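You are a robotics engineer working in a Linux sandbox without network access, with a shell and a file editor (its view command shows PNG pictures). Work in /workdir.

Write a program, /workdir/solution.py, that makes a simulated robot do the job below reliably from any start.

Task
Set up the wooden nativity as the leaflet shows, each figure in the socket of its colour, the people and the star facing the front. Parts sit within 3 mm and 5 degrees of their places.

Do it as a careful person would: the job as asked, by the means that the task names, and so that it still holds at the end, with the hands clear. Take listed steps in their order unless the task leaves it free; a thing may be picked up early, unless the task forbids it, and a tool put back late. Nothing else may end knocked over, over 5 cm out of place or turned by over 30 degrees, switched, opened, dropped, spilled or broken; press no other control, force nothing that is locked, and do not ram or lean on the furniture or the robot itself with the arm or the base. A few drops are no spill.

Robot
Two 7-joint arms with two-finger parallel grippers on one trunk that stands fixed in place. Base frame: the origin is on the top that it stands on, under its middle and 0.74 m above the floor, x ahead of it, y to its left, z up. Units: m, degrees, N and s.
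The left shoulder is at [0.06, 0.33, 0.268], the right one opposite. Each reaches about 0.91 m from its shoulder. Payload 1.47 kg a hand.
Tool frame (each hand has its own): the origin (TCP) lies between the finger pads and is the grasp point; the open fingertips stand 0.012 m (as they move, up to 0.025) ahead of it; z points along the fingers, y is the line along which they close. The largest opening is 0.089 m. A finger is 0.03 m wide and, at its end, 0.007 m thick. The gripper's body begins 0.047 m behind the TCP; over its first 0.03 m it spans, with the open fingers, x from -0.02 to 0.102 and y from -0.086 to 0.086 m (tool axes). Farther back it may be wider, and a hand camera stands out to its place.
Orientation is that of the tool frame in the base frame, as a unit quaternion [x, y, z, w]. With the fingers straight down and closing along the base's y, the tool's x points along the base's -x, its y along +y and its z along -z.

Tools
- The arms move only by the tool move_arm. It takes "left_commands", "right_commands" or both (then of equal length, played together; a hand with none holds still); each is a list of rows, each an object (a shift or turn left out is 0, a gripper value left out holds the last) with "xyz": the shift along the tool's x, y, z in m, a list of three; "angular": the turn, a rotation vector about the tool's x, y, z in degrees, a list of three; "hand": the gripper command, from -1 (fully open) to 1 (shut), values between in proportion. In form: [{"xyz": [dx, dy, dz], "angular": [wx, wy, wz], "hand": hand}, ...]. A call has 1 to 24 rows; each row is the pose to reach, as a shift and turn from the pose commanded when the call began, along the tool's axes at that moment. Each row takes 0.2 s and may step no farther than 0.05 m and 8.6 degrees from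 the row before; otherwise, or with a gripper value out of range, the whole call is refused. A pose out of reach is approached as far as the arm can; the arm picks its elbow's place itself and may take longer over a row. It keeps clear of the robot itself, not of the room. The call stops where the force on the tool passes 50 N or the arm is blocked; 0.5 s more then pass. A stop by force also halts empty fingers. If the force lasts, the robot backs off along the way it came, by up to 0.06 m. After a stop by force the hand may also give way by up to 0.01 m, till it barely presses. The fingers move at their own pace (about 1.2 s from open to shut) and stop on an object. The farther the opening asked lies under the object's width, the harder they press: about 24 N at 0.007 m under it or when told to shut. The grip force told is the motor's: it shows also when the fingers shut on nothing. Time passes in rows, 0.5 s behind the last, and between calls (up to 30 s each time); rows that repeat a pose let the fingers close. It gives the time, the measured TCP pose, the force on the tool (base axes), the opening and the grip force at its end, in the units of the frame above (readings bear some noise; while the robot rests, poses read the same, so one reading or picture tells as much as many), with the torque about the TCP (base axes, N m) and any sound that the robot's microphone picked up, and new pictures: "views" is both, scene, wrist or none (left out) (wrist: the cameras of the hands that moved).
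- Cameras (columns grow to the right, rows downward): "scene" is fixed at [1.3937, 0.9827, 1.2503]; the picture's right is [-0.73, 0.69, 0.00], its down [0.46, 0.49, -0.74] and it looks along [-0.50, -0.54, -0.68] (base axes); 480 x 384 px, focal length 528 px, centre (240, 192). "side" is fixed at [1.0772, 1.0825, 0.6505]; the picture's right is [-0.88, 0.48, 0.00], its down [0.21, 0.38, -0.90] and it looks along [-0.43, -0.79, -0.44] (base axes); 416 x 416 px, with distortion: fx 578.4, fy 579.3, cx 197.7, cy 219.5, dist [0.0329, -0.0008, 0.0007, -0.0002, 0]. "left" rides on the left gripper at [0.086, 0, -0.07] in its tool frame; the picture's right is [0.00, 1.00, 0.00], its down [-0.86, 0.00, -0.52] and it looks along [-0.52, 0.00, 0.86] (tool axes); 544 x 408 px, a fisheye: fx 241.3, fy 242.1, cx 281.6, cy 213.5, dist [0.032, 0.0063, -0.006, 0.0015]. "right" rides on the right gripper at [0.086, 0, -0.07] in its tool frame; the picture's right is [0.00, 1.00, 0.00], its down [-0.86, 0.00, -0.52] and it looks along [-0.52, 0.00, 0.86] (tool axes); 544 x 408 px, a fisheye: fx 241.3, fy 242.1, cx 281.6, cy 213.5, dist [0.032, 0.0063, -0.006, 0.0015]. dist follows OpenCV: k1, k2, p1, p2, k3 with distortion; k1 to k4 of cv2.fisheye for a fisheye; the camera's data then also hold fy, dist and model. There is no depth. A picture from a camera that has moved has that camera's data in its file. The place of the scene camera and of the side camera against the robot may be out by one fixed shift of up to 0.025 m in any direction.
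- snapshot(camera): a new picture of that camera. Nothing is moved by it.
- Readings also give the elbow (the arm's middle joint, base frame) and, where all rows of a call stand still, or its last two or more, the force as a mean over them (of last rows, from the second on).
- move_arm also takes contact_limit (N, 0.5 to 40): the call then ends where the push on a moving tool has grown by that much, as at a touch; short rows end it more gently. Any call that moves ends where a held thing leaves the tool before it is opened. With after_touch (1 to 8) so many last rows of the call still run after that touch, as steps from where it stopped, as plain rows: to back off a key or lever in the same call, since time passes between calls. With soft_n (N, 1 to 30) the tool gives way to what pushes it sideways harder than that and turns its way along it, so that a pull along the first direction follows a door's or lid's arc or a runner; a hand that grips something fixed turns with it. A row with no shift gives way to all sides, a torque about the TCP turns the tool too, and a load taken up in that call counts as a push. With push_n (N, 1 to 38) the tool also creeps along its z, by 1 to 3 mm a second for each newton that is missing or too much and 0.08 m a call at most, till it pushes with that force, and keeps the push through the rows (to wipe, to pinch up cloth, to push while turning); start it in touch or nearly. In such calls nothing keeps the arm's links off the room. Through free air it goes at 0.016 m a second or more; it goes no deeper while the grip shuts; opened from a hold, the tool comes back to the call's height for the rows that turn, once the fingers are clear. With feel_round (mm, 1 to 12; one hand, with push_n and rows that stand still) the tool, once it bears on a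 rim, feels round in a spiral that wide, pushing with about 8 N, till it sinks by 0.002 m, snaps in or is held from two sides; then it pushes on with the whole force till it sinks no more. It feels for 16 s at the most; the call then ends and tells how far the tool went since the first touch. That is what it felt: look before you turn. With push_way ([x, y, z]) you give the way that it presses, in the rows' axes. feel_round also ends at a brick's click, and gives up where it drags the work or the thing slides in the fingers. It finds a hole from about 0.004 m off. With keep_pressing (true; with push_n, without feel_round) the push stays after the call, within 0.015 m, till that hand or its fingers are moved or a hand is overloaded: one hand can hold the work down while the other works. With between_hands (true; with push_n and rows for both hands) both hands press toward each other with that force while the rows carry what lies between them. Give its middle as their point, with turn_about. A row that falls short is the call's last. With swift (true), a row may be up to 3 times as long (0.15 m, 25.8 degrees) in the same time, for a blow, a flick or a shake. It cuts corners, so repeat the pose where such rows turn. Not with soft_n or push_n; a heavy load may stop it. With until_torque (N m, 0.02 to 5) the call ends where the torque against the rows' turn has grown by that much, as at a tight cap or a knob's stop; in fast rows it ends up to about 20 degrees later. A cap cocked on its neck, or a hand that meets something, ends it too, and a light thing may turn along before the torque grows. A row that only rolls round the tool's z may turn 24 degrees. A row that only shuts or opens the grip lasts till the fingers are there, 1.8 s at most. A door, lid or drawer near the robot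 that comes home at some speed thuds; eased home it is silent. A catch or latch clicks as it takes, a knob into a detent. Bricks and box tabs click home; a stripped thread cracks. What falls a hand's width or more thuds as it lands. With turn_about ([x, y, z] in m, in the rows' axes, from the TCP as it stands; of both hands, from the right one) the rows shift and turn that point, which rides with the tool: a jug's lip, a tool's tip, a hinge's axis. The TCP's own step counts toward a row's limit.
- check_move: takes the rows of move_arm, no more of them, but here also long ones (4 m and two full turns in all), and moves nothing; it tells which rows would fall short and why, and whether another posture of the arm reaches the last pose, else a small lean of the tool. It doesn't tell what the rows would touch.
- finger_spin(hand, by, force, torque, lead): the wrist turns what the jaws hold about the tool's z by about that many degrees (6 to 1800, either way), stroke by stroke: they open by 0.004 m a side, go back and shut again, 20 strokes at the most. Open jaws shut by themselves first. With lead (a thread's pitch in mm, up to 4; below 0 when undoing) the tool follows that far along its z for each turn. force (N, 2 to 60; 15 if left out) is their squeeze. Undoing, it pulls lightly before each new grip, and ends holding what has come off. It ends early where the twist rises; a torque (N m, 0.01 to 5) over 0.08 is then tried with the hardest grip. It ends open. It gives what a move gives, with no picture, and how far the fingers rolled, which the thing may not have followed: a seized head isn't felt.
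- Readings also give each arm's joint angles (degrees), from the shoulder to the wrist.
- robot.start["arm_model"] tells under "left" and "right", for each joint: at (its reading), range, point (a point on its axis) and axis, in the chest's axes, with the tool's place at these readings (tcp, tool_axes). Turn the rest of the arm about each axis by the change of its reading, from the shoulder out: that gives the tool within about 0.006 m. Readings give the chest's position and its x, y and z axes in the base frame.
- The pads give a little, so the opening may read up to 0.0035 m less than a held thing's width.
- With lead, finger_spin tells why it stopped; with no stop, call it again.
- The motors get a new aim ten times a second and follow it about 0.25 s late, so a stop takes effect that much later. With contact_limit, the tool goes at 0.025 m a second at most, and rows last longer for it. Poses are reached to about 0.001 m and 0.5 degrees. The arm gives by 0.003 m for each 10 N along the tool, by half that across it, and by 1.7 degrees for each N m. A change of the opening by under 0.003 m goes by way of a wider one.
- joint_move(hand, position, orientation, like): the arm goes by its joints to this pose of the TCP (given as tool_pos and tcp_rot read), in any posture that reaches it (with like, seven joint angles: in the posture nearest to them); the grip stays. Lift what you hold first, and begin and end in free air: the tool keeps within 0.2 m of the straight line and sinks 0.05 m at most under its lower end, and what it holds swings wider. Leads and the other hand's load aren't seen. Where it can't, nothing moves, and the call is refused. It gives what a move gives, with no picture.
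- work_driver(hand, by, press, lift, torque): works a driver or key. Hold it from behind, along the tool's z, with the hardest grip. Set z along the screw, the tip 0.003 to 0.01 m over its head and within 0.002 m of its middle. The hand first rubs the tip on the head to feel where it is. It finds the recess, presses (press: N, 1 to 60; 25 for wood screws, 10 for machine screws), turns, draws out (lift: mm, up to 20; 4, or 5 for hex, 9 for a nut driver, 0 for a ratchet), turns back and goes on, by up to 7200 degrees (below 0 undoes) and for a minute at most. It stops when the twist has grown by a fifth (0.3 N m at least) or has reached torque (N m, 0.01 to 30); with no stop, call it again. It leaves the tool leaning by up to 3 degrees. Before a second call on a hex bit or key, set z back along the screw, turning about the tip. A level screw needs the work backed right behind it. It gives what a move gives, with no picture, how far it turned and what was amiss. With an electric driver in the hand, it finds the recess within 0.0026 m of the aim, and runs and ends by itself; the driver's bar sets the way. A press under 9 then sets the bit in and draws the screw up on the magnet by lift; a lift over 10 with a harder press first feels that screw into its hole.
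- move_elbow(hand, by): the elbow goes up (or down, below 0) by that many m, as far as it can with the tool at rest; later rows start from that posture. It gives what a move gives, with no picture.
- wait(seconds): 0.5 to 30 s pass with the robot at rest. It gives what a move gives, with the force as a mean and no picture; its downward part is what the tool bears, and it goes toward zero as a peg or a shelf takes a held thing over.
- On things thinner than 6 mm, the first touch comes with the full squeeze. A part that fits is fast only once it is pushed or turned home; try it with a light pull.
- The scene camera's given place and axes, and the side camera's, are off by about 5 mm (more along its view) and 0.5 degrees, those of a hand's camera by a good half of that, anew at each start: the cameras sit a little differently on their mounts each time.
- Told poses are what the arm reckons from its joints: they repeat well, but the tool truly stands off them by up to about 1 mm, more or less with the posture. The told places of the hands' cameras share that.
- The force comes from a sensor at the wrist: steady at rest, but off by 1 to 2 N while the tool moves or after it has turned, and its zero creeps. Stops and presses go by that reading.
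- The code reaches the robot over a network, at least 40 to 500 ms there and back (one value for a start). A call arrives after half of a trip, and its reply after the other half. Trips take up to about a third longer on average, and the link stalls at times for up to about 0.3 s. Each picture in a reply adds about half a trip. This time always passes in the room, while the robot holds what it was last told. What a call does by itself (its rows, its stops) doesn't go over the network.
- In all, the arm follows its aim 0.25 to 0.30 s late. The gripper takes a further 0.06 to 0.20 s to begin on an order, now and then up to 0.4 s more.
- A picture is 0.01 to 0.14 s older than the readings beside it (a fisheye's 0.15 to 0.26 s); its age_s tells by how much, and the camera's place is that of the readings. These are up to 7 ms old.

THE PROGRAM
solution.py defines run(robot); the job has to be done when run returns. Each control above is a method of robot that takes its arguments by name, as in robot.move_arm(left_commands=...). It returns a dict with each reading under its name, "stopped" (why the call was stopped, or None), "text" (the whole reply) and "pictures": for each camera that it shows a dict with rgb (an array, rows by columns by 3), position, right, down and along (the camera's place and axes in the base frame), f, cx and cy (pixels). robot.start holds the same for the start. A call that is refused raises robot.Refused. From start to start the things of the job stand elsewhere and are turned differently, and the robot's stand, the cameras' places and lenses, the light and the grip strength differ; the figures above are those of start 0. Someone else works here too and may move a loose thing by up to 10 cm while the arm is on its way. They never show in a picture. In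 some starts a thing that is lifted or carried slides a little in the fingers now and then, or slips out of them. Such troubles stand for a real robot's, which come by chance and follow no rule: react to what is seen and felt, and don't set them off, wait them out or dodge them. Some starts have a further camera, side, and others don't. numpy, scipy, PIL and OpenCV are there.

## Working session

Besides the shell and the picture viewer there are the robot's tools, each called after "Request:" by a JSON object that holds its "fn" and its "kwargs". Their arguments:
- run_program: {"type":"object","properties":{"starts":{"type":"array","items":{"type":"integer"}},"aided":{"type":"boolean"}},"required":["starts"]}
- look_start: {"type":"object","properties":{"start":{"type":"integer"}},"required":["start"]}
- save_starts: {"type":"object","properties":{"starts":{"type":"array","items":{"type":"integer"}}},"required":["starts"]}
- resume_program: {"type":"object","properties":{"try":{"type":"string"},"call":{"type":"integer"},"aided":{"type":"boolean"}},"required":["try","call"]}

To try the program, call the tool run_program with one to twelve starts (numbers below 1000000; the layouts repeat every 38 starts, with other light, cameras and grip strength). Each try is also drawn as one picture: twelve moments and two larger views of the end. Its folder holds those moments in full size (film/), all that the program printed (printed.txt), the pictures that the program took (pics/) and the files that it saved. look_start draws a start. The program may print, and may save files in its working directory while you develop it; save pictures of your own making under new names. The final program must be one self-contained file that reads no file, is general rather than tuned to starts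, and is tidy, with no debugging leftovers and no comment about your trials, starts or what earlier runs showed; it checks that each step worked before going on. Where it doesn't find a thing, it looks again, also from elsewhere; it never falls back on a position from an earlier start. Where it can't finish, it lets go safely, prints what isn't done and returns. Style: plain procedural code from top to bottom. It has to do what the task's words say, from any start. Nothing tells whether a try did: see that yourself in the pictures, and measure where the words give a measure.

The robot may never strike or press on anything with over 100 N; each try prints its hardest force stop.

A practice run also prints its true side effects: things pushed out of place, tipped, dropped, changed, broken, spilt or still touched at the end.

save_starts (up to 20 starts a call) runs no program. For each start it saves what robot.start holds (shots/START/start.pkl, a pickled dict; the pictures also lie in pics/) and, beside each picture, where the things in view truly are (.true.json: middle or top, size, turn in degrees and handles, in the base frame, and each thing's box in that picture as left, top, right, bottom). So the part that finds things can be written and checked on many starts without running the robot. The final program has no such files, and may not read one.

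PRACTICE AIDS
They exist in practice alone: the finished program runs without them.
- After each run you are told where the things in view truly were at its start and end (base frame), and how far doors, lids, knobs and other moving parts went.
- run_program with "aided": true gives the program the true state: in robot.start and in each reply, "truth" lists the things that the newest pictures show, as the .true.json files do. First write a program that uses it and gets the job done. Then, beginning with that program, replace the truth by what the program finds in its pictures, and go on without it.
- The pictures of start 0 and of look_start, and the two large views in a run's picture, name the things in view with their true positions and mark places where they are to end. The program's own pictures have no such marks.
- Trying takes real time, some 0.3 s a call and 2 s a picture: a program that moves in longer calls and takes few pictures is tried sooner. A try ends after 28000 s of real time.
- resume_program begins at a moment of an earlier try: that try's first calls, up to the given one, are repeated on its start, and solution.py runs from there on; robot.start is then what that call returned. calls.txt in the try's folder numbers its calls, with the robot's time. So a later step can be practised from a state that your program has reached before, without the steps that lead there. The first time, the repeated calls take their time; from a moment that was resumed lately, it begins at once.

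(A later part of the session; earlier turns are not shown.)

```bash
cd /workdir; cat src/70_plan.py src/25_hand.py; grep -n "def wall_shape" -A22 src/20_shapes.py; grep -n "wall" src/*.py | head -30
```

```text
# ---------------------------------------------------------------- choosing grips

def pinch(point, depth, width, sides, cost=0.0, slack=9):
    """Where a part can be pinched.

    The fingertips go depth past the point, opened by slack more than the width there.  sides are
    the directions that the hand's camera may be in, and cost tells how much less good the pinch is.
    """
    return Record(point=point, depth=depth, width=width, sides=sides, cost=cost, opening=width + slack)


# The people are eight-sided to the touch, and sit most firmly with their flats on the pads.
ALL_ROUND, FLATS, ACROSS_X, ACROSS_Y = range(0, 360, 15), np.arange(22.5, 360, 45), (90, 270), (0, 180)
PINCHES = {
    **{name: [pinch((0, 0, 28), 10, 24.2, FLATS), pinch((0, 0, 28), 10, 24.2, ALL_ROUND, 1.5)] for name in PEOPLE},
    "ox": [pinch((-1, 0, 32), 10, 14, ACROSS_Y)],
    "donkey": [pinch((1, 0, 32), 10, 14, ACROSS_Y)],
    "llama": [pinch((1, 0, 32), 10, 14, ACROSS_Y), pinch((4, 0, 48), 10, 14, ACROSS_Y, 0.5)],
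    "manger": [pinch((0, 0, 23), 7, 24, ACROSS_X), pinch((0, 0, 23), 7, 38, ACROSS_Y, 0.5)],
    "baby": [pinch((0, 0, 9.3), 3, 16, ACROSS_X), pinch((0, 0, 9.3), 3, 32, ACROSS_Y, 3)],
    "fence": [pinch((0, 0, 48), 12, 8, ACROSS_Y)],
    "wall": [pinch((0, 0, 84), 16, 8, ACROSS_Y)],
    "post": [pinch((0, 0, 76), 14, 16, ALL_ROUND)],
    "gable": [pinch((0, 0, 28), 12, 14, ACROSS_Y)],
    "star": [pinch((0, 0, 29), 7, 5, ACROSS_Y)]}
# Further pinches, for a part that has fallen or is hemmed in.
SPARE_PINCHES = {
    **{name: [pinch((0, 0, z), 10, 24.2, ALL_ROUND, 1) for z in (7, 16)] for name in PEOPLE},
    **{name: [pinch((x, y, 35), 8, width, ACROSS_X, 1, slack) for y in (-3, 3)]
       + [pinch((0, 0, 6), 6, 42, ACROSS_X, 1, 16), pinch((0, 0, 6), 6, 18, ACROSS_Y, 1)]
       for name, x, width, slack in (("ox", 2.4, 45.8, 9), ("donkey", -3.3, 45.7, 9), ("llama", -2.2, 35.4, 23))},
    "manger": [pinch((x, 0, z), 8, 38, ACROSS_Y) for x in (-6, 6) for z in (7, 22)]
              + [pinch((0, y, z), 8, 24, ACROSS_X) for y in (-11, 11) for z in (7, 22)],
    "baby": [pinch((x, 0, z), 3, 31.2, ACROSS_Y, 1) for x in (-3, 3) for z in (5, 9.3)],
    "fence": [pinch((0, y, 42), 5, 56, ACROSS_X, 1) for y in (-2, 2)] + [pinch((0, 0, 9), 9, 8, ACROSS_Y, 1)],
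    "post": [pinch((0, 0, z), 7, 16, ALL_ROUND, 1) for z in (10, 42, 58, 93)]
            + [pinch((0, 0, 108), 7, 6, ALL_ROUND, 3)],
    "gable": [pinch((0, 0, 48), 6, 5.6, ALL_ROUND, 2)] + [pinch((x, 0, 18), 10, 14, ACROSS_Y, 2) for x in (-30, 30)],
    "star": [pinch((0, 0, 8), 6, 16.6, ALL_ROUND), pinch((0, 0, 8), 3, 16.6, ALL_ROUND, 3, 5),
             pinch((0, 0, 33.3), 4, 29.5, ACROSS_X, 2)]}
ABOVE = 65
DETOUR = 3
SIDEWAYS = -0.75  # A hand that leans more than this comes in along its fingers, not from above.
SCOOP = Record(depth=16, slope=36, wide=22, narrow=7)
# The plates: the pose of their middle plane, their half length and half breadth, and their thickness.
PLATES = {"roof": (shift(z=3), 98, 47, 6), "wall": (shift(z=49) @ turn(x=90), 80, 49, 8)}


@functools.cache
def grips_of(kind, spare):
    """The ways to hold a kind of part: the tool's pose in the part's frame, the width, the opening, and a cost."""
    grips = rim_grips(*PLATES[kind]) if kind == "roof" or (kind == "wall" and spare) else []
    for at in PINCHES.get(kind, []) + SPARE_PINCHES.get(kind, []) * spare:
        spots = list(itertools.product((0, -8, 8), (at.depth, at.depth / 2))) + [(-11.5, 3), (11.5, 3)] * spare
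        for side, lean, (aside, past) in itertools.product(at.sides, range(-180, 180, 15), spots):
            grips.append(Record(pose=tool_pose(at.point, side, lean) @ shift(aside, 0, past - fingertip(at.width)),
                                width=at.width, opening=at.opening, length=0,
                                cost=at.cost + (aside / 8) ** 2 + 2 - 2 * past / at.depth))
    if kind == "fence":  # It is square, so what holds it from side to side also holds it from foot to top.
        grips += [Record(**{**vars(grip), "pose": about((0, 0, 28), (0, angle, 0)) @ grip.pose})
                  for grip in grips if grip.width > 50 for angle in (90, -90)]
    return grips


def rim_grips(plane, long, broad, width):
    """A plate is broader than the hand opens, so it is pinched by its rim; length is how far it then juts out."""
    spots, grips = np.mgrid[0.5 - long:long, 0.5 - broad:broad, :1].reshape(3, -1).T, []
    for angle, aside in itertools.product(range(0, 360, 15), range(-98, 99, 7)):
        ahead, across = bearing(angle), bearing(angle + 90)
        reaches = spots[abs(spots @ across - aside) < 15] @ ahead
        area = (reaches < reaches.min(initial=200) + SCOOP.depth).sum()
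        if area > 220:
            for way in (1, -1):
                pose = shift(*aside * across + (reaches.min() - 0.5 + SCOOP.depth - fingertip(width)) * ahead)
                pose[:3, :3] = np.c_[way * across, way * UP, ahead]
                grips.append(Record(pose=plane @ pose, width=width, opening=width + SCOOP.narrow,
                                    length=(spots @ ahead).max() - reaches.min(),
                                    cost=abs(aside) / 25 + (480 - area) / 120))
    return grips


def way_in(pose, grip):
    """The poses of the tool, each with its opening, that lead into a grip on a part in this pose.

    The fingers shut at the fourth.  Those that follow, if any, bring the hand into a plate's plane.
    """
    tool = pose @ grip.pose
    if not grip.length and tool[2, 2] > SIDEWAYS:
        return [(shift(z=up) @ tool @ shift(z=-back), grip.opening)
                for up, back in ((35, 40), (0, 40), (0, 20), (0, 0))]
    if not grip.length:
        way = unit(UP - tool[2, 1] * tool[:3, 1] - tool[2, 1] ** 2 * tool[:3, 2])
        return [(shift(*way * back) @ tool, grip.opening) for back in (ABOVE, 40, 20, 0)]
    rim = moved(tool, (0, 0, fingertip(grip.width) - SCOOP.depth))
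    ahead, face = tool[:3, 2], tool[:3, 1] * np.sign(tool[2, 1])
    lift = np.interp(rim[2] - 65 * ahead[2], (8, 20, 45, 80), (48, 36, 36, 0))
    if not lift or face[2] < 0.8:
        return [(tool @ shift(z=-back), grip.opening) for back in (40, 27, 14, 0)]
    # Near the table the hand has to slope: one finger goes under the rim and tips the plate up.
    axis, slope, steps = np.cross(face, ahead), SCOOP.slope + np.degrees(np.arcsin(ahead[2])), []
    for share, under in ((0, 2), (0.33, 0), (0.67, 0), (1, 0)):
        slack = SCOOP.wide + share ** 2 * (SCOOP.narrow - SCOOP.wide)
        tipped = about(rim + grip.length * ahead, axis * share * np.degrees(lift / (grip.length + 15)))
        sloped = about(rim, axis * (1 - share) * slope)
        steps.append((tipped @ sloped @ shift(*face * (slack / 2 - under)) @ tool, grip.width + slack))
    tool, opening = steps[0]
    return [(shift(z=up) @ tool @ shift(z=-back), opening) for up, back in ((30, 35), (0, 35), (0, 15))] + steps


def lift_of(grip):
    return 40 if grip.length else ABOVE


def lifted(pose, grip):
    """The tool's pose with the part held clear above this pose."""
    return shift(z=lift_of(grip)) @ way_in(pose, grip)[-1][0]


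def effort(arm, tools):
    """How awkward poses of the tool are for an arm; infinite where they are out of its reach."""
    lean = np.degrees(np.arccos(np.clip(-tools[..., 2, 2], -1, 1)))
    spans = tools[..., :3, 3] - arm.points[1]
    backwards = -(unit(spans * (1, 1, 0)) * tools[..., :3, 0]).sum(-1)
    reach = stretch(arm, tools)
    cost = lean / 20 + (lean / 70) ** 4 + abs(spans[..., 1]) / 400 + np.maximum(backwards + 0.3, 0)
    cost += np.maximum(reach - 590, 0) / 15 + np.maximum(230 - reach, 0) / 20
    return np.where((reach < 640) & (tools[..., 1, 3] * SIDE[arm.hand] > -270), cost, np.inf)


def crowding(part, pose, grip, room, margin=1.5):
    """How tight it is for the hand on its way into a grip; infinite where it would touch."""
    own, steps = Record(cloud=moved(pose, part.shape.cloud), slabs=[]), way_in(pose, grip)
    floor, least = own.cloud[:, 2].min() * (own.cloud[:, 2].min() < 10), 8
    for tool, opening in steps[::-1]:
        boxes = hand_boxes(opening)
        apart, above = box_clearance(tool, boxes, room, rim=margin + 1)
        beside, height = box_clearance(tool, boxes, own)
        if min(apart, above + 0.5, height - floor + 0.5) < margin or (beside < 2 and not grip.length):
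            return np.inf
        least = min(least, apart)
    if not grip.length and not is_fallen(pose) and steps[-1][0][2, 2] > SIDEWAYS:
        for up in (30, 60):
            least = min(least, box_clearance(shift(z=up) @ steps[-1][0], hand_boxes(grip.width), room)[0])
    return (8 - least) / 2 if least > margin else np.inf


def tool_path(pose, grip):
    return [tool for tool, _ in way_in(pose, grip)] + [lifted(pose, grip)]


def posture_cost(arm, tools, room):
    """How awkward the easiest posture for some poses of the tool is; infinite where there is none."""
    posture = best_posture(arm, tools, room)
    return np.inf if posture is None else abs(posture[2]) // 25 / 2 + brushing(arm, posture, room)[0] // 5


def guessed_costs(job, pose, grips, room, steepest):
    """For each arm and grip: the least that it can cost on a part in this pose."""
    tools = pose @ np.array([grip.pose for grip in grips])
    openings = np.array([grip.opening for grip in grips])
    tips = tools[:, :3, 3] + tools[:, :3, 2] * fingertip(openings)[:, None]
    lowest = tips[:, 2] - 15 * abs(tools[:, 2, 0]) - (openings / 2 + 6.5) * abs(tools[:, 2, 1]) * (openings > 18)
    body = tools[:, 2] @ np.transpose([(-59, 0, -77, 1), (108, 0, -61, 1), (-65, 0, -270, 1), (65, 0, -270, 1)])
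    fit_for_use = (tools[:, 2, 2] < steepest) & (lowest > ground(room, tips, rim=-20))
    fit_for_use &= (body.min(1) > 0) | [grip.length > 0 for grip in grips]
    costs = np.where(fit_for_use, [grip.cost / 2 + 1 for grip in grips], np.inf)
    return np.concatenate([costs + effort(arm, shift(z=ABOVE) @ tools) for arm in job.arms.values()])


def first_move(job, part, goals, stands, room, spare=False):
    """The first move of the easiest way to one of some goals, directly or by way of one stand.

    costs holds, for each pose, what each arm's grips cost there.  These begin as guesses, and only
    those on the way that looks easiest are worked out, till that way has no guess left in it.
    """
    poses, grips = [part.pose] + goals + stands, grips_of(part.kind, spare)
    costs = np.array([guessed_costs(job, pose, grips, room, 0.1 if spare or part.kind == "roof" else -0.45)
                      + gap(part.pose, pose)[1] / 180 + gap(goals[0], pose)[0] / 400 for pose in poses], np.float32)
    costs += job.random.random(costs.shape[1]) * max(part.mishaps - 1, 0)
    ends = 1 + len(goals)
    costs[1:ends] += [[DETOUR * (gap(goal, goals[0])[0] > 1)] for goal in goals]
    for rows, pose in ((np.s_[:1], part.pose), (np.s_[1:ends], shift(z=1000) @ goals[0])) * spare:
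        for number in np.unique(np.flatnonzero(np.isfinite(costs[rows]).any(0)) % len(grips)):
            if crowding(part, pose, grips[number], room) == np.inf:
                costs[rows, number::len(grips)] = np.inf
    useful = np.isfinite(costs[:ends]).any(0)
    choices = list(itertools.compress(itertools.product(job.arms.values(), grips), useful))
    costs, known = costs[:, useful], set()
    while choices and len(known) < 6000:
        last = costs[1:ends].min(0)
        choice, total = (costs[0] + last).argmin(), (costs[0] + last).min()
        way = [(0, choice), (1 + costs[1:ends, choice].argmin(), choice)]
        if stands and total > costs[0].min() + last.min() + DETOUR:
            there, onward = costs[0] + costs[ends:], costs[ends:] + last
            totals = there.min(1) + onward.min(1) + DETOUR
            if totals.min() < total:
                stand, total = totals.argmin(), totals.min()
                choice, second = there[stand].argmin(), onward[stand].argmin()
                way = [(0, choice), (1 + costs[1:ends, second].argmin(), second),
                       (ends + stand, second), (ends + stand, choice)]
        if total == np.inf:
            break
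        if known.issuperset(way):
            (arm, grip), end = choices[choice], way[-1][0]
            job.info = len(known), total, [crowding(part, poses[p], choices[c][1], room) for p, c in way]  #D
            return Record(part=part, arm=arm, grip=grip, goal=poses[end], number=end - 1, final=False,
                          steps=[step for pose, choice in way for step in way_in(poses[pose], choices[choice][1])])
        pose, choice = next(step for step in way if step not in known)
        known.add((pose, choice))
        arm, grip = choices[choice]
        costs[pose, choice] += crowding(part, poses[pose], grip, room) - 1
        if costs[pose, choice] < np.inf:
            costs[pose, choice] += posture_cost(arm, tool_path(poses[pose], grip), room)
    return None


def free_stands(job, part, lying=False):
    """Free, untried poses in which a part can be left for a while; a lying plate has to jut out over an edge."""
    room, plinth = surroundings(job, part), job.things["plinth"].pose
    spots, step = [*moved(plinth, FREE_SPOTS), *job.vacated, *plinth[:3, 3] + TABLE_SPOTS], 45
    if part.kind == "roof" or (part.kind == "wall" and lying):
        spots, step = np.r_[moved(plinth, PLINTH_EDGE_SPOTS), moved(job.things["rack"].pose, RACK_SPOTS)], 15
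    rests = [np.eye(4)]
    if lying and part.kind != "roof":
        rolls = {"manger": (90, 270), "baby": (90, 270), "angel": range(0, 360, 30)}.get(part.kind, (0, 180))
        rests = [turn(x=90) @ turn(z=roll) for roll in rolls]
        if min(abs(rest[2, :3] - part.pose[2, :3]).max() for rest in rests) > 0.2 and part.kind not in PLATES:
            rests.append(taken_to(part.pose, np.eye(4)))
        rests = [rest @ shift(*-part.shape.middle) for rest in rests]
        rests = [shift(z=-moved(rest, part.shape.solid)[..., 2].min()) @ rest for rest in rests]
    poses = [shift(*spot) @ turn(z=yaw) @ rest for spot in spots for yaw in range(0, 360, step) for rest in rests]
    for tried in part.stands_tried + [part.pose]:
        poses = [pose for pose in poses if abs(pose - tried)[:3, 3].max() > 8 or gap(pose, tried)[1] > 10]
    gaps = [box_clearance(pose, load_box(part.shape), room) for pose in poses]
    return [pose for pose, (apart, above) in zip(poses, gaps)
            if apart > 8 and above > -2 and is_borne(part, pose, room)]


def is_borne(part, pose, room):
    """Whether the ground bears a part on all sides of its middle."""
    points = moved(pose, part.shape.cloud)
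    borne = points[ground(room, points, rim=-4) > points[:, 2].min() - 3] - moved(pose, part.shape.middle)
    return (borne[:, :2] @ ring(0, 0, 1).T).max(0, initial=0).min() > 1


def plan_for(job, part, room):
    """How to take a part to its place, or else to where it can be gripped anew; or None.

    A fallen part may have to be let go a little above its stand, where the fingers reach below it.
    """
    goals, stands = places(job, part), free_stands(job, part)
    if is_fallen(part.pose) and part.kind not in PLATES:
        stands += [shift(z=7) @ pose for pose in stands if part.kind == "baby"]
        beds = [shift(z=up) @ pose for pose in free_stands(job, part, lying=True) for up in (0, 7)]
        plan = (first_move(job, part, goals + stands, [], room, spare=True)
                or first_move(job, part, goals + stands, list(job.random.permutation(beds)[:140]), room, spare=True))
    else:
        plan = (first_move(job, part, goals, stands, room)
                or first_move(job, part, goals, free_stands(job, part, part.kind in PLATES), room, spare=True))
    if plan:
        plan.final = plan.number < len(goals)
    return plan


def plan_to_make_room(job, part):
    """How to move aside the loose part that hems this one in the most; or None."""
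    loose = [other for other in job.parts if other is not part and is_loose(job, other)
             and other.kind != "roof" and not is_fallen(other.pose)]
    wish = plan_for(job, part, surroundings(job, part, *loose))
    if not wish or not loose:
        return None

    def nearness(other):
        room = Record(cloud=moved(other.pose, other.shape.cloud), slabs=[])
        return min(box_clearance(tool, hand_boxes(opening), room)[0] for tool, opening in wish.steps)

    other = min(loose, key=lambda other: (nearness(other) > 1.5, gap(other.pose, part.pose, part.shape.middle)[0]))
    stands = [pose for pose in free_stands(job, other)[::-1] if min(gap(pose, tool)[0] for tool, _ in wish.steps) > 90]
    return first_move(job, other, stands, [], surroundings(job, other)) if stands else None


def plan_to_draw_clear(job, part):
    """An arm, and the tool's poses, to draw a fallen part towards open ground under the shut fingers."""
    room, cloud = surroundings(job, part), moved(part.pose, part.shape.cloud)
    middle = moved(part.pose, part.shape.middle)
    grid = middle + np.mgrid[-150:150:4, -150:150:4, :1].reshape(3, -1).T
    barred = (ground(room, grid, rim=0) > cloud[:, 2].min() + 4) | (grid[:, 0] > BRINK)
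    obstacles = cKDTree(np.r_[room.cloud, grid[barred]])

    def openness(way):
        gaps = [obstacles.query(cloud + share * way)[0].min() for share in (0.15, 0.4, 0.7, 1)]
        return np.sqrt(np.minimum(gaps, 40)).sum() + 2 * job.random.random()

    near = cloud[np.argsort(np.linalg.norm((cloud - middle)[:, :2], axis=1))[:len(cloud) // 3]]
    tools = [tool_pose((*middle[:2], near[:, 2].max()), yaw, lean) @ shift(12 * np.sign(lean), 0, -fingertip(0))
             for yaw in range(0, 360, 30) for lean in (0, -20, 20, -45, 45)]
    options = sorted(itertools.product(job.arms.values(), tools), key=lambda option: effort(*option))
    for way in sorted((55 * bearing(angle) for angle in range(0, 360, 30)), key=openness)[:-5:-1]:
        for arm, tool in options:
            path = [shift(*step) @ tool for step in (35 * UP, -5 * UP, way - 5 * UP, way + 35 * UP)]
            if (min(box_clearance(pose, hand_boxes(0), room)[0] for pose in path) > 3
                    and best_posture(arm, path, room) is not None):
                return arm, path
    raise RuntimeError("there is no grip for it")


# ---------------------------------------------------------------- the hand

WIDEST = 88.8
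CAMERA = shift(86, 0, -70) @ turn(y=-31.15) @ turn(z=90)


def fingertip(opening):
    """How far the fingertips stand ahead of the TCP: the fingers swing on 55 mm links."""
    return np.sqrt(55 ** 2 - (opening / 2 - 8.9) ** 2) - 30


def hand_boxes(opening):
    """Middles and half sizes of boxes that hold the fingers, body and camera, in tool axes."""
    pad, tip = opening / 2, fingertip(opening)
    knuckle, bend = 53 + 0.39 * opening, -32 - 0.37 * opening
    finger = [(-15, 15, pad, pad + 7, tip - 13, tip), (-15, 15, pad, pad + 14, tip - 42, tip - 13),
              (-14, 14, pad + 1, pad + 26, tip - 56, tip - 42),
              (-8, 8, pad + 10, (pad + 26 + knuckle) / 2, bend - 10, tip - 50),
              (-8, 8, 40, knuckle, bend - 20, bend + 7)]
    boxes = finger + [(x0, x1, -y1, -y0, z0, z1) for x0, x1, y0, y1, z0, z1 in finger]
    boxes += [(-27, 27, -52, 52, -80, -45), (-37, 37, -51, 51, -150, -80),
              (-59, -30, -18, 18, -117, -77), (68, 108, -17, 17, -100, -61), (35, 85, -8, 8, -126, -86)]
    boxes = np.array(boxes, float).reshape(-1, 3, 2)
    return boxes.mean(2), (boxes[..., 1] - boxes[..., 0]) / 2


@functools.cache
def hand_shape(opening):
    """The hand as a shape that hides what it holds."""
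    return make_shape([block(*np.c_[middle - half - (1, 0, 1), middle + half + (1, 0, 1)].ravel(), "black")
                       for middle, half in zip(*hand_boxes(opening)) if middle[0] < 50])


src/10_head.py:45:    ("wall", "wall", (0, 78, 8), 12, ()),
src/10_head.py:59:INDOORS = ("manger", "baby", "mother", "father", "wall")
src/10_head.py:61:FIND_ORDER = ("roof", "wall", "post", "fence", "gable", "mother", "purple king", "green king",
src/20_shapes.py:234:def wall():
src/20_shapes.py:320:        "fence": fence(), "wall": wall(), "post": post(), "roof": roof(), "gable": gable(),
src/30_vision.py:85:    walls = np.cross(spokes[:, [1, 2, 0]], spokes[:, [2, 0, 1]])
src/30_vision.py:86:    volumes = (walls[:, 0] * spokes[:, 0]).sum(1)
src/30_vision.py:87:    walls = walls[volumes < -1e-3] / volumes[volumes < -1e-3, None, None]
src/30_vision.py:88:    u, v, w = (rays @ walls[:, i].T for i in range(3))
src/70_plan.py:22:    "wall": [pinch((0, 0, 84), 16, 8, ACROSS_Y)],
src/70_plan.py:46:PLATES = {"roof": (shift(z=3), 98, 47, 6), "wall": (shift(z=49) @ turn(x=90), 80, 49, 8)}
src/70_plan.py:52:    grips = rim_grips(*PLATES[kind]) if kind == "roof" or (kind == "wall" and spare) else []
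src/70_plan.py:221:    if part.kind == "roof" or (part.kind == "wall" and lying):
```

```bash
cd /workdir; cat src/50_arm.py
```

```text
# ---------------------------------------------------------------- the arms

def make_arm(start, hand):
    """An arm's chain of joints, from the model that the robot gives at the start."""
    model, chest = start["arm_model"][hand], shift(*np.array(start["chest position"]) * 1000)
    chest[:3, :3] = np.transpose(start["chest axes"])
    points = moved(chest, np.array(model["point"]) * 1000)
    axes = unit(np.array(model["axis"]) @ chest[:3, :3].T)
    twists = np.zeros((7, 4, 4))
    twists[:, :3, :3] = np.cross(np.eye(3), axes[:, None])
    twists[:, :3, 3] = np.cross(points, axes)
    return Record(hand=hand, points=points, axes=axes, twists=twists, zero=np.array(model["at"]),
                  zero_tool=told_tool(start, hand), limits=np.transpose(model["range"]),
                  mount=np.eye(4), gains=np.ones(3), load=None, grip=None, parked=False)


def told_tool(reply, hand):
    pose = shift(*np.array(reply[hand + "_tool_pos"]) * 1000)
    pose[:3, :3] = Rotation.from_quat(reply[hand + "_tcp_rot"]).as_matrix()
    return pose


def take_readings(job, reply):
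    """Note a reply's readings, and tell why the call stopped, if it did."""
    for hand, arm in job.arms.items():
        arm.tool, arm.joints = told_tool(reply, hand), np.array(reply[hand + "_joint angles"])
        arm.opening = reply[hand + "_grip_width"] * 1000
        arm.force = np.array(reply[hand + "_wrist_force"])  #D
        if arm.load:
            arm.load.pose = arm.tool @ inverse(arm.grip.pose)
    job.time = reply["time"]  #D
    return reply["stopped"]


def arm_frames(arm, postures):
    """For each posture: the tool's pose, a point on each joint's axis, and these axes."""
    angles = np.radians(np.atleast_2d(postures) - arm.zero)[..., None, None]
    steps = np.eye(4) + np.sin(angles) * arm.twists + (1 - np.cos(angles)) * (arm.twists @ arm.twists)
    frames = np.stack(list(itertools.accumulate(steps.swapaxes(0, 1), np.matmul)), 1)
    points = (frames[..., :3, :3] @ arm.points[..., None])[..., 0] + frames[..., :3, 3]
    return frames[:, -1] @ arm.zero_tool, points, (frames[..., :3, :3] @ arm.axes[..., None])[..., 0]


def solve_postures(arm, goal, seeds, swivel=1.0):
    """The postures that reach a pose from these seeds, well inside the joints' ranges.

    With a small swivel the third joint, which swings the elbow sideways, stays near its seed.
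    """
    postures, ease = np.array(np.atleast_2d(seeds), float), np.array([1, 1, swivel, 1, 1, 1, 1])
    for _ in range(30):
        tools, points, axes = arm_frames(arm, postures)
        turns = Rotation.from_matrix(goal[:3, :3] @ tools[:, :3, :3].swapaxes(1, 2)).as_rotvec()
        misses = np.c_[goal[:3, 3] - tools[:, :3, 3], 300 * turns]
        if abs(misses).max() < 0.5:
            break
        slopes = np.dstack([np.cross(axes, tools[:, None, :3, 3] - points), 300 * axes]) * ease[:, None]
        pulls = np.linalg.solve(slopes.swapaxes(1, 2) @ slopes + 100 * np.eye(6), misses[..., None])
        steps = np.degrees(slopes @ pulls)[..., 0] * ease
        postures += steps / np.maximum(abs(steps).max(1, keepdims=True) / 30, 1)
    postures = (postures + 180) % 360 - 180
    good = (abs(misses).max(1) < 1) & (joint_margin(arm, postures) > 4)
    return postures[good]


def joint_margin(arm, postures):
    """How far the joints are from their stops, and the elbow from being stretched."""
    stops = np.minimum(postures - arm.limits[0], arm.limits[1] - postures).min(-1)
    return np.minimum(stops, postures[..., 3] - STRETCHED)


def stretch(arm, tools):
    """How far from the shoulder the wrist has to be, at the least, for these poses of the tool."""
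    spans = arm.points[1] - tools[..., :3, 3] + 265 * tools[..., :3, 2]
    along = (spans * tools[..., :3, 2]).sum(-1)
    return np.hypot(along, np.sqrt((spans ** 2).sum(-1) - along ** 2) - 76)


def best_posture(arm, goals, room):
    """An easy posture for the first of some poses from which the arm goes through them all, or None."""
    swing = heading(goals[0][:3, 3] - arm.points[0]) * np.sign(arm.axes[0, 2])
    seeds = [(swing, 20, swivel, 95, wrist, 65, 0) for swivel in (0, -30, 30, -60, 60)
             for wrist in ((0,) if goals[0][2, 2] < -0.8 else (0, -90, 90))]
    postures = solve_postures(arm, goals[0], seeds, swivel=0.05)
    if not len(postures):
        return None
    strain = abs(postures[:, 2]) + 0.2 * abs(postures[:, 4]) - 3 * np.minimum(joint_margin(arm, postures), 20)
    for posture in postures[np.argsort(strain + 8 * brushing(arm, postures, room))]:
        path = [posture]
        for goal in goals[1:]:
            path += list(solve_postures(arm, goal, path[-1]))
        if (len(path) == len(goals) and abs(path - posture).max() < 70
                and arm_clearance(arm, path, room).min() > 15 and elbow_is_tucked_in(arm, path)):
            return posture
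    return None


# ---------------------------------------------------------------- keeping clear

def arm_balls(arm, postures):
    """Middles and radii of balls that hold the arm's links, which bulge out to one side of each hinge."""
    tools, points, axes = arm_frames(arm, postures)
    shoulder, elbow, wrist, tcp = points[:, 1], points[:, 3], points[:, 4], tools[:, :3, 3]
    upper = shoulder + 293 * axes[:, 2] * np.sign(arm.axes[2] @ (arm.points[3] - arm.points[1]))
    lower = wrist + 270 * axes[:, 4] * np.sign(arm.axes[4] @ (arm.points[3] - arm.points[4]))
    links = [(shoulder, upper, axes[:, 1], [(0, -72, 58), (0.2, -72, 58), (0.4, -58, 58), (0.55, 0, 62),
                                            (0.7, 0, 60), (0.85, 0, 60)]),
             (elbow, lower, axes[:, 3], [(-0.1, 0, 70), (0, 68, 58), (0.5, 58, 54), (0.9, 25, 54)]),
             (wrist, lower, axes[:, 5], [(0.85, 0, 52), (0.65, 0, 48), (0.5, 15, 50), (0.33, 45, 48),
                                         (0.17, 55, 46), (0, 50, 50), (0, -5, 58)]),
             (tcp, tcp - 265 * tools[:, :3, 2], 0, [(0.6, 0, 46), (0.75, 0, 46), (0.9, 0, 48), (1.02, 0, 52)])]
    balls = [(start + share * (end - start) + aside * SIDE[arm.hand] * hinge, radius)
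             for start, end, hinge, row in links for share, aside, radius in row]
    return np.stack([middle for middle, _ in balls], 1), np.array([radius for _, radius in balls])


def surroundings(job, *without):
    """What the robot has to keep clear of: points on the things, and the slabs that they stand on."""
    things = [thing for thing in job.things.values()
              if thing.pose is not None and not any(thing is other for other in without)]
    cloud = np.concatenate([moved(thing.pose, thing.shape.cloud) for thing in things
                            if thing.name not in ("plinth", "rack")] + [np.zeros((1, 3))])
    slabs = [(inverse(thing.pose), thing.pose[2, 3], slab)
             for thing in things for slab in SLABS.get(thing.name, ())]
    return Record(cloud=cloud, tree=cKDTree(cloud), slabs=slabs)


def ground(room, points, rim=4):
    """The height of the table, or of the slab that lies on it, under each point."""
    heights = np.zeros(np.shape(points)[:-1])
    for back, level, (x0, x1, y0, y1, top) in room.slabs:
        x, y, _ = np.moveaxis(moved(back, points), -1, 0)
        over = (x > x0 - rim) & (x < x1 + rim) & (y > y0 - rim) & (y < y1 + rim)
        heights = np.maximum(heights, (top + level) * over)
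    return heights


def arm_clearance(arm, postures, room, balls=np.s_[2:]):
    """For each posture, how far some of the arm's balls, by default all beyond the shoulder, are from touching."""
    middles, radii = arm_balls(arm, postures)
    gaps = np.minimum(room.tree.query(middles)[0], middles[..., 2] - ground(room, middles)) - radii
    return gaps[:, balls].min(1)


def brushing(arm, postures, room):
    """By how much the shoulder's housing comes too near the leaflet, as the arm swings out to each posture."""
    gaps = [arm_clearance(arm, postures * np.r_[share, [1] * 6], room, np.s_[:2]) for share in (0.25, 0.5, 0.75, 1)]
    return np.maximum(4 - np.min(gaps, 0), 0)


def elbow_is_tucked_in(arm, postures):
    """The hands' cameras never see what is behind the shoulders, so nothing may stick out far there."""
    middles, radii = arm_balls(arm, postures)
    spans = (middles - arm.points[1])[..., :2]
    return ((spans[..., 0] > radii - 50) | (np.linalg.norm(spans, axis=-1) + radii < 200)).all()


def box_clearance(pose, boxes, room, rim=4):
    """How far boxes, given in the axes of a pose, are from the things and from the ground."""
    middles, halves = boxes
    points = moved(inverse(pose), room.cloud)
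    near = ((points > (middles - halves).min(0) - 30) & (points < (middles + halves).max(0) + 30)).all(1)
    excess = abs(points[near, None] - middles) - halves
    apart = np.linalg.norm(np.maximum(excess, 0), axis=2) + np.minimum(excess.max(2), 0)
    spots = moved(pose, middles[:, None] + halves[:, None] * LATTICE)
    return apart.min(initial=30), (spots[..., 2] - ground(room, spots, rim)).min()


def load_box(shape):
    return shape.middle[None], (shape.high - shape.middle)[None]


def swing_clearances(job, arm, first, last, room):
    """The clearance of the arm, its hand and its load, all along a move by the joints."""
    postures = np.linspace(first, last, 2 + int(abs(last - first) @ (1, 1, 0.7, 0.7, 0.5, 0.5, 0.2) / 3))
    others, radii = arm_balls(job.arms[OTHER[arm.hand]], job.arms[OTHER[arm.hand]].joints)
    others, radii = np.r_[others[0], [moved(job.arms[OTHER[arm.hand]].tool, (20, 0, -60))]], np.r_[radii, 100]
    clearances = []
    for links, tool in zip(arm_clearance(arm, postures, room), arm_frames(arm, postures)[0]):
        gaps = [*box_clearance(tool, hand_boxes(arm.opening), room), links + 6,
                (np.linalg.norm(others - moved(tool, (20, 0, -60)), axis=1) - radii).min() - 100]
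        if arm.load:
            gaps += box_clearance(tool @ inverse(arm.grip.pose), load_box(arm.load.shape), room)
        clearances.append(min(gaps))
    return np.array(clearances)


# ---------------------------------------------------------------- moving

def row_to(arm, goal, opening=None):
    step = inverse(arm.tool) @ goal
    row = {"xyz": (step[:3, 3] / 1000).tolist(), "angular": turn_between(np.eye(4), step).tolist()}
    if opening is not None:
        row["hand"] = float(np.clip(1 - 2 * opening / WIDEST, -1, 1))
    return row


def between(first, second, share):
    pose = turn(*share * turn_between(first, second)) @ first
    pose[:3, 3] = first[:3, 3] + share * (second[:3, 3] - first[:3, 3])
    return pose


def glide(job, arm, goals, pace=30.0, **limits):
    """Move in straight lines through some poses, pace mm a row; tell why it stopped, if it did."""
    path = [arm.tool]
    for goal in goals:
        first, (distance, angle) = path[-1], gap(path[-1], goal)
        count = int(max(distance / pace, angle / min(pace, 7))) + 1
        path += [between(first, goal, (i + 1) / count) for i in range(count)]
    for first in range(1, len(path), 24):
        rows = [row_to(arm, pose) for pose in path[first:first + 24]]
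        stopped = take_readings(job, job.robot.move_arm(**{arm.hand + "_commands": rows}, **limits))
        if stopped or gap(arm.tool, path[first:first + 24][-1])[0] > 8:
            note(job, "  glide stopped", str(stopped)[:90], arm.force)  #D
            return stopped or "fell short"
    return None


def set_fingers(job, arm, opening):
    rows = [row_to(arm, arm.tool, opening)]
    take_readings(job, job.robot.move_arm(**{arm.hand + "_commands": rows}))


def press_down(job, arm, radius):
    """Push lightly down on what the hand holds: going round in a small ring, or else giving way sideways."""
    rows, how = [row_to(arm, arm.tool)] * 9, {"push_n": 8, "soft_n": 2}
    if radius:
        asides = np.r_[np.zeros((2, 2)), ring(0, 0, radius, round(4 + 4 * radius)), [(radius, 0)], np.zeros((2, 2))]
        rows, how = [row_to(arm, shift(*aside) @ arm.tool) for aside in asides], {"push_n": 4}
    take_readings(job, job.robot.move_arm(**{arm.hand + "_commands": rows}, **how,
                                          push_way=(-arm.tool[2, :3]).tolist()))


def raised_posture(arm, posture, height):
    """A posture with the tool as in this one but higher up, and drawn in where the reach needs it."""
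    tool = arm_frames(arm, posture)[0][0]
    inward = unit((arm.points[0] - tool[:3, 3]) * (1, 1, 0))
    for drawn in (0, 40, 80, 130):
        goal = shift(*drawn * inward[:2], max(height - tool[2, 3], 0)) @ tool
        for found in solve_postures(arm, goal, posture, swivel=0.05):
            return found
    return posture


def short_swings(arm, first, last):
    """Stops on the way between two postures, so close together that joint_move goes straight to each."""
    track = arm_frames(arm, np.linspace(first, last, 11))[0][:, :3, 3]
    bulge = np.linalg.norm(track - np.linspace(track[0], track[-1], 11), axis=1).max()
    if bulge < 75 and track[:, 2].min() > track[[0, -1], 2].min() - 20:
        return [last]
    return short_swings(arm, first, (first + last) / 2) + short_swings(arm, (first + last) / 2, last)


def find_route(job, arm, goals):
    """Postures that lead, over whatever stands in the way, to the first of some poses; or None."""
    room = surroundings(job, arm.load)
    posture = best_posture(arm, goals, room)
    if posture is None:
        return None
    routes = [[]]
    for height in (150, 210, 280, 350):
        start, end = (raised_posture(arm, ends, height) for ends in (arm.joints, posture))
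        routes += [[start], [end], [start, end]]
    routes += [[start, np.r_[UPRIGHT[:6], posture[6]], end]]
    best, best_spare = None, -10
    for route in routes:
        stops = [arm.joints] + route + [posture]
        gaps = np.concatenate([swing_clearances(job, arm, a, b, room) for a, b in zip(stops, stops[1:])])
        ramp = 3.0 * np.arange(len(gaps)) - 4
        spare = (gaps - np.minimum(22, np.minimum(gaps[0] + ramp, max(gaps[-1], 8) + ramp[::-1]))).min()
        if spare > best_spare and gaps.min() > min(gaps[0] - 2, 2):
            best, best_spare = sum((short_swings(arm, a, b) for a, b in zip(stops, stops[1:])), []), spare
        if best_spare >= 0:
            break
    job.spare = best_spare  #D
    return best


def swing_to(job, arm, posture, tool=None):
    """Go by the joints to a posture; where the robot refuses that, in two halves."""
    tool = arm_frames(arm, posture)[0][0] if tool is None else tool
    try:
        reply = job.robot.joint_move(hand=arm.hand, position=(tool[:3, 3] / 1000).tolist(), like=posture.tolist(),
                                     orientation=Rotation.from_matrix(tool[:3, :3]).as_quat().tolist())
    except job.robot.Refused:
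        note(job, "  refused", arm.hand, arm.joints, posture.round())  #D
        if abs(posture - arm.joints).max() < 20:
            raise
        swing_to(job, arm, (arm.joints + posture) / 2)
        return swing_to(job, arm, posture, tool)
    note(job, "  travel", arm.hand, tool[:3, 3].round(), posture.round(), round(abs(reply[arm.hand + "_joint angles"] - posture).max()), round(reply["time"] - job.time, 1), round(job.spare))  #D
    if take_readings(job, reply):
        raise RuntimeError(reply["stopped"])


def travel(job, arm, goals, route=None):
    """Go through free air to the first of some poses, in a posture that suits them all."""
    route = route or find_route(job, arm, goals)
    if route is None:
        raise RuntimeError("no way is free")
    arm.parked = False
    for stop in route[:-1]:
        if min(abs(stop - arm.joints).max(), abs(stop - route[-1]).max()) > 1:
            swing_to(job, arm, stop)
    swing_to(job, arm, route[-1], goals[0])


def make_way(job, arm):
    """Take the other arm aside, unless it holds something."""
    other = job.arms[OTHER[arm.hand]]
    if not other.parked and not other.load:
        travel(job, other, [tool_pose((485, 520 * SIDE[other.hand], 290), 25 * SIDE[other.hand])])
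        other.parked = True
```

```bash
cd /workdir; cat src/60_look.py; sed -n 230,250p src/20_shapes.py; grep -H "^wall.*\(left the tool\|slipped\)" runs/0*/printed.txt; ls -d runs/0* | wc -l
```

```text
# ---------------------------------------------------------------- looking

def look(job, arm):
    """A hand's view, once the arm has come fully to rest."""
    take_readings(job, job.robot.wait(seconds=0.5))
    if "truth" in job.robot.start:  #D
        reply = job.robot.snapshot(camera=arm.hand)  #D
        for load in [a.load for a in job.arms.values() if a.load]:  #D
            for t in reply["truth"]:  #D
                if "centre" in t and load.kind.split()[0] in t["name"] and np.linalg.norm(np.array(t["centre"]) * 1000 - moved(load.pose, load.shape.middle)) < 45:  #D
                    note(job, "  truth", (np.array(t["centre"]) * 1000 - moved(load.pose, load.shape.middle)), t.get("tilt"), tilt(load.pose), t["yaw"], heading(load.pose[:3, 0]))  #D
        return make_view(reply["pictures"][arm.hand], arm.mount, arm.opening, arm.gains)  #D
    picture = job.robot.snapshot(camera=arm.hand)["pictures"][arm.hand]
    return make_view(picture, arm.mount, arm.opening, arm.gains)


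def look_from(job, arm, poses, wide=True):
    """Views from those of some poses that the arm can get to; wide takes the fingers out of the way."""
    views = []
    for pose in poses:
        route = find_route(job, arm, [pose])
        if route:
            travel(job, arm, [pose], route)
            if wide and arm.opening < 80 and min(box_clearance(pose, hand_boxes(WIDEST), surroundings(job))) > 20:
                set_fingers(job, arm, WIDEST)
            views.append(look(job, arm))
    return views


def look_at(job, point, side, distance, best_lean=0, wide=True, blocked=lambda eye: 0):
    """A view of a point, with a free hand, from as near to this side of it as can be done.

    blocked gives, for a place of the camera, a cost for what is hidden from there.
    """
    options = []
    for swing, (lean, dip), farther in itertools.product(
            (0, -20, 20, -45, 45, -75, 75, -120, 120),
            ((0, 0), (-30, 0), (-20, 0), (-10, -4), (20, 6), (35, 6)), (0, 25, 60, 130)):
        tool = tool_pose(point, side + swing, lean)
        tool = tool @ shift(*-moved(CAMERA @ turn(x=-dip), (0, 0, distance + farther)))
        cost = abs(swing) / 15 + farther / 25 + abs(lean - best_lean) / 5 + blocked(moved(tool, CAMERA[:3, 3]))
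        options += [(cost + effort(arm, tool) + 1.5 * arm.parked, arm, tool)
                    for arm in job.arms.values() if not arm.load]
    room = surroundings(job)
    for cost, arm, tool in sorted(options, key=lambda option: option[0]):
        if (cost < np.inf and min(box_clearance(tool, hand_boxes(arm.opening), room)) > 14
                and best_posture(arm, [tool], room) is not None):
            make_way(job, arm)
            for view in look_from(job, arm, [tool], wide):
                return view
    raise RuntimeError("there is nowhere to look from")


def survey_views(job, arm):
    """Views of all of the table on one arm's side."""
    side = SIDE[arm.hand]
    return look_from(job, arm, [tool_pose((x, y * side, z), yaw * side) for x, y, z, yaw in (
        (570, 190, 200, -20), (600, 340, 180, 0), (540, 470, 200, 25), (430, 320, 200, 0), (380, 470, 200, 90))])


def add_thing(job, name, kind, level):
    job.things[name] = Record(name=name, kind=kind, shape=job.shapes[kind], level=level, pose=None)
    return job.things[name]


def update(job, thing, pose):
    """Note where a thing is now.  What stands on the plinth goes along, and the roof is first found on the rack."""
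    if thing.kind == "roof" and pose is not None and job.things["rack"].pose is None:
        job.things["rack"].pose = shift(*pose[:2, 3]) @ turn(z=heading(pose[:3, 0]))
    if thing.kind == "plinth" and thing.pose is not None:
        for part in job.parts:
            if part.pose is not None and on_plinth(job, part.pose) and not is_held(job, part):
                part.pose = pose @ inverse(thing.pose) @ part.pose
    thing.pose = pose


def is_held(job, thing):
    return any(arm.load is thing for arm in job.arms.values())


def on_plinth(job, pose):
    x, y, _ = moved(inverse(job.things["plinth"].pose), pose[:3, 3])
    return abs(x) < 160 and abs(y) < 95


def survey(job):
    """Find the plinth and the leaflet, set both cameras right on the plinth, and find the parts."""
    plinth, leaflet, _ = (add_thing(job, kind, kind, 0) for kind in ("plinth", "leaflet", "rack"))
    high = {hand: [] for hand in HANDS}
    for inward in (0, 70, -60):
        for hand, arm in job.arms.items():
            high[hand] += look_from(job, arm, [tool_pose((540, (300 - inward) * SIDE[hand], 260), 0), tool_pose(
                (510, (240 - inward) * SIDE[hand], 240), 35 * SIDE[hand], -18)])
            if plinth.pose is None and high[hand]:
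                plinth.pose = search_plinth(high[hand][-2:])
        leaflet.pose = search_leaflet(leaflet.shape, high["left"], high["right"])
        note(job, "leaflet", leaflet.pose is not None and (leaflet.pose[:3, 3], heading(leaflet.pose[:3, 0])), search_leaflet.info[0])  #D
        note(job, "search plinth", plinth.pose is not None and (plinth.pose[:3, 3], heading(plinth.pose[:3, 0])), search_plinth.info)  #D
        if plinth.pose is not None and leaflet.pose is not None:
            break
    else:
        raise RuntimeError("the plinth or the leaflet is not to be seen")

    views = []
    for hand in ("right", "left"):
        arm, side = job.arms[hand], SIDE[hand]
        make_way(job, arm)
        near = look_from(job, arm, [
            tool_pose(plinth.pose[:3, 3] + (x, y * side, z), yaw * side, lean) for x, y, z, yaw, lean in (
                (-10, 40, 200, 90, 10), (30, 60, 130, 45, -20), (10, 0, 170, 0, 0), (0, -10, 150, -90, 0))])
        if calibrate(arm, plinth, high[hand][:2] + near, in_the_way(job, plinth)) < 2:
            raise RuntimeError("the plinth is not to be seen well")
        note(job, "mount", hand, arm.rest[2], np.array(arm.rest[1]), abs(arm.rest[0]).max(1))  #D
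        views += [make_view(high[hand][0].picture, arm.mount, arm.opening, arm.gains)] + survey_views(job, arm)

    doubtful = []
    if SURVEY_ONLY: return  #D
    for part in sorted(job.parts, key=lambda part: FIND_ORDER.index(part.kind)):
        found = search(job, part, views)
        update(job, part, found and found.pose)
        if not found or found.support < 0.56:
            doubtful.append((part, around(part.pose, 90) if found and found.support > 0.48 else TABLE))
    for part, area in doubtful:
        found = search(job, part, views, area, fallen=True)
        update(job, part, found and found.pose)


def see_plinth(job, view, trust_plinth=False):
    """Make the plinth and this view of it agree, by correcting either the plinth's pose or the view's."""
    plinth = job.things["plinth"]
    level = shift(*plinth.pose[:2, 3]) @ turn(z=heading(plinth.pose[:3, 0]))
    found = fit(plinth.shape, level, [view], (2, 2, 0.8, 0.25, 0.25, 1), in_the_way(job, plinth),
                reaches=(8, 4, 2))
    note(job, "  plinth", found.change, found.support, round(found.count))  #D
    if found.count < 45:
        return
    if found.support < 0.3:
        job.plinth_in_doubt = True
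        raise RuntimeError("the plinth is no longer where it was")
    if trust_plinth:
        view.pose = plinth.pose @ inverse(found.pose) @ view.pose
    else:
        update(job, plinth, found.pose)


def find_plinth_again(job):
    """Look for the plinth round where it was, by the sockets that still show."""
    plinth = job.things["plinth"]
    for side in (0, -50, 50):
        view = look_at(job, plinth.pose[:3, 3], heading(-plinth.pose[:3, 1]) + side, 300)
        former = plinth.pose
        for pose in (former, search_plinth([view], least=0)):
            update(job, plinth, pose)
            found = fit(plinth.shape, pose, [view], (3, 3, 0, 0, 0, 2), in_the_way(job, plinth), reaches=(8, 4, 3))
            update(job, plinth, found.pose if found.support > 0.5 else former)
            if found.support > 0.5:
                job.plinth_in_doubt = False
                return
    raise RuntimeError("the plinth is not to be seen")


def around(pose, distance):
    return pose[0, 3] - distance, pose[0, 3] + distance, pose[1, 3] - distance, pose[1, 3] + distance


def places(job, part):
    """The poses in which a part is where the leaflet shows it."""
    plinth = job.things["plinth"].pose
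    under = [job.things[name].pose[:3, 3] - moved(plinth, job.things[name].place) for name in part.under]
    place = shift(*np.mean(under or [np.zeros(3)], axis=0)[:2]) @ plinth @ shift(*part.place)
    return [place @ turn(z=yaw) for yaw in range(0, 360, LOOKS_THE_SAME_AFTER.get(part.kind, 360))]


def off_its_place(job, part):
    """How far a part is from its place, and how far it is turned against it."""
    distance, angle = min((gap(part.pose, place) for place in places(job, part)), key=lambda off: off[1])
    return distance, tilt(part.pose) if part.kind == "post" else angle


def is_loose(job, part):
    return part.pose is not None and off_its_place(job, part)[0] > 5


def see_again(job, part, view):
    """Fit a part where it is believed to be; sure tells that it is there, and not raised or tilted."""
    found = refit(job, part, part.pose, [view], seated=off_its_place(job, part)[0] < 3)
    starts = [shift(z=height) @ part.pose for height in (6, 12)]
    starts += [shift(z=5) @ part.pose @ turn(*lean) for lean in ring(0, 0, min(12, 500 / part.shape.radius), 4)]
    askew = [fit(part.shape, start, [view], (1, 1, 3, 4, 4, 2), in_the_way(job, part)) for start in starts]
    rival = max([other.support for other in askew if sum(gap(other.pose, part.pose)) > 5], default=0)
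    found.there = found.support > 0.42 and found.count > 30
    found.sure = found.there and found.support > max(0.45, rival + (0.04 if part.in_doubt else -0.12))
    note(job, "  see", part.name, found.pose[:3, 3] - part.pose[:3, 3], turn_between(part.pose, found.pose), "sup", found.support, round(found.count), "plain", found.plain, "rival", rival)  #D
    if found.plain < 3 or part.kind == "post":
        found.pose[:3, :3] = part.pose[:3, :3]
    return found


def hunt(job, part):
    """Find a part, standing or fallen, from several sides: first round where it was, then anywhere."""
    for _ in range(3):
        views, found = [], None
        if part.pose is not None:
            middle, swing = moved(part.pose, part.shape.middle), job.random.uniform(-15, 15) * min(part.mishaps + 1, 4)
            for side in (-100, 0, 100):
                views.append(look_at(job, middle, side + swing, 140 + abs(swing) + part.shape.radius, -20))
                if on_plinth(job, part.pose):
                    see_plinth(job, views[-1], trust_plinth=len(views) > 1)
            found = search(job, part, views, around(part.pose, 130 + part.shape.radius), fallen=True)
            if found and gap(found.pose, part.pose, part.shape.middle)[0] < 60:
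                update(job, part, found.pose)
                part.has_dropped = False
                for other in missing_neighbours(job, part, views):
                    found = search(job, other, views, around(other.pose, 150), fallen=True)
                    other.pose = found and found.pose
                return
        for arm in job.arms.values():
            if not found:
                make_way(job, arm)
                views += survey_views(job, arm)
                found = search(job, part, views, fallen=True)
        if not found:
            break
        part.pose = found.pose
    raise RuntimeError(f"the {part.name} is not to be seen")


def missing_neighbours(job, part, views):
    """The loose parts round this one that some views show to be no longer where they were."""
    near = [other for other in job.parts if other is not part and is_loose(job, other)
            and gap(other.pose, part.pose)[0] < 170 + other.shape.radius]
    fits = [fit(other.shape, other.pose, views, (2, 2, 0, 0, 0, 0), in_the_way(job, other)) for other in near]
    note(job, "  neighbours", *[f"{p.name[:8]} {f.support:.2f}/{f.count:.0f}" for p, f in zip(near, fits) if f.support < 0.35 and f.count > 30])  #D
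    return [other for other, found in zip(near, fits) if found.count > 60 and found.support < 0.25]


def locate(job, part):
    """Look closely at a part, till it is sure where it is and, if any side shows it, which way it faces."""
    views, swings, plainest = [], iter((120, -120, 60, -60, 180, 30)), 0
    hunted = part.pose is None or is_fallen(part.pose) or part.has_dropped
    if hunted:
        hunt(job, part)
    while len(views) < 6 and not is_fallen(part.pose):
        middle = moved(part.pose, part.shape.middle)
        front = heading(-part.pose[:3, 1]) if part.kind in MARKED or on_plinth(job, part.pose) else 0
        if any(squareness(view.pose[:3, 3], middle, front) > 0.9 for view in views):
            front += next(swings)
        lean = -30 if part.kind in PEOPLE + ("manger", "baby", "star") else 0
        views.append(look_at(job, middle, front, max(140, 2 * part.shape.radius), lean, wide=False,
                             blocked=lambda eye: 30 * (1 - squareness(eye, middle, front)) * (part.kind in PEOPLE)))
        if on_plinth(job, part.pose):
            see_plinth(job, views[-1])
        found = see_again(job, part, views[-1])
        if found.sure or (found.there and hunted):
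            part.pose = found.pose if found.plain > plainest else taken_to(part.pose, found.pose)
            plainest = max(plainest, found.plain)
            if plainest > (20 if part.kind in PEOPLE else 3):
                break
        elif not hunted:
            hunt(job, part)
            views, hunted, plainest = [], True, 0


def squareness(eye, point, side):
    """How squarely an eye is on this side of a point, from -1 to 1."""
    return unit((eye - point) * (1, 1, 0)) @ bearing(side)


    solids += [block(x, x + 16, -4, 4, z, z + 8, "brown") for x in (-20, 4) for z in (27, 44)]
    return make_shape(solids)


def wall():
    meadow = [(x, 30.5 + 4 * np.sin((x + 37) / 12.4)) for x in np.linspace(-78.5, 78.5, 17)]
    hills = [(78.5, 46), (66, 56), (48, 42), (13, 73), (-19, 40), (-47, 65)]
    return make_shape([
        block(-80, 80, -4, 4, 0, 98, "white"),
        on_front(oblong(-78.5, 78.5, 13.5, 96.5), -4, "night", "white"),
        on_front(meadow + hills, -4 - LIFT, "hill", "night"),
        on_front([(-78.5, 13.5), (78.5, 13.5)] + meadow[::-1], -4 - LIFT, "grass", "grass"),
        on_front([(-55, 55.5), (-37, 55.5), (-47, 65.5)], -4 - 2 * LIFT, "white", "night"),
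        on_front([(4, 63), (13, 65), (25, 62), (13, 73.5)], -4 - 2 * LIFT, "white", "night")])


def post():
    return make_shape([lathe(
        [(0, 0), (7.3, 0), (8, 0.8), (8, 22), (6.5, 26), (8, 32), (8, 79), (6.5, 85), (8, 89),
         (8, 98), (3, 98), (3, 114.5), (2, 116), (0, 116)], ["red"] * 10 + ["peg"] * 3)])

runs/027_start177/printed.txt:wall: stopped (right hand): the held thing left the tool; the commanded pose is now the measured one
runs/028_start185/printed.txt:wall: stopped (right hand): the held thing left the tool; the commanded pose is now the measured one
runs/033_start244/printed.txt:wall: stopped (right hand): the held thing left the tool; the commanded pose is now the measured one
runs/035_start388/printed.txt:wall: stopped (right hand): the held thing left the tool; the commanded pose is now the measured one
127
```

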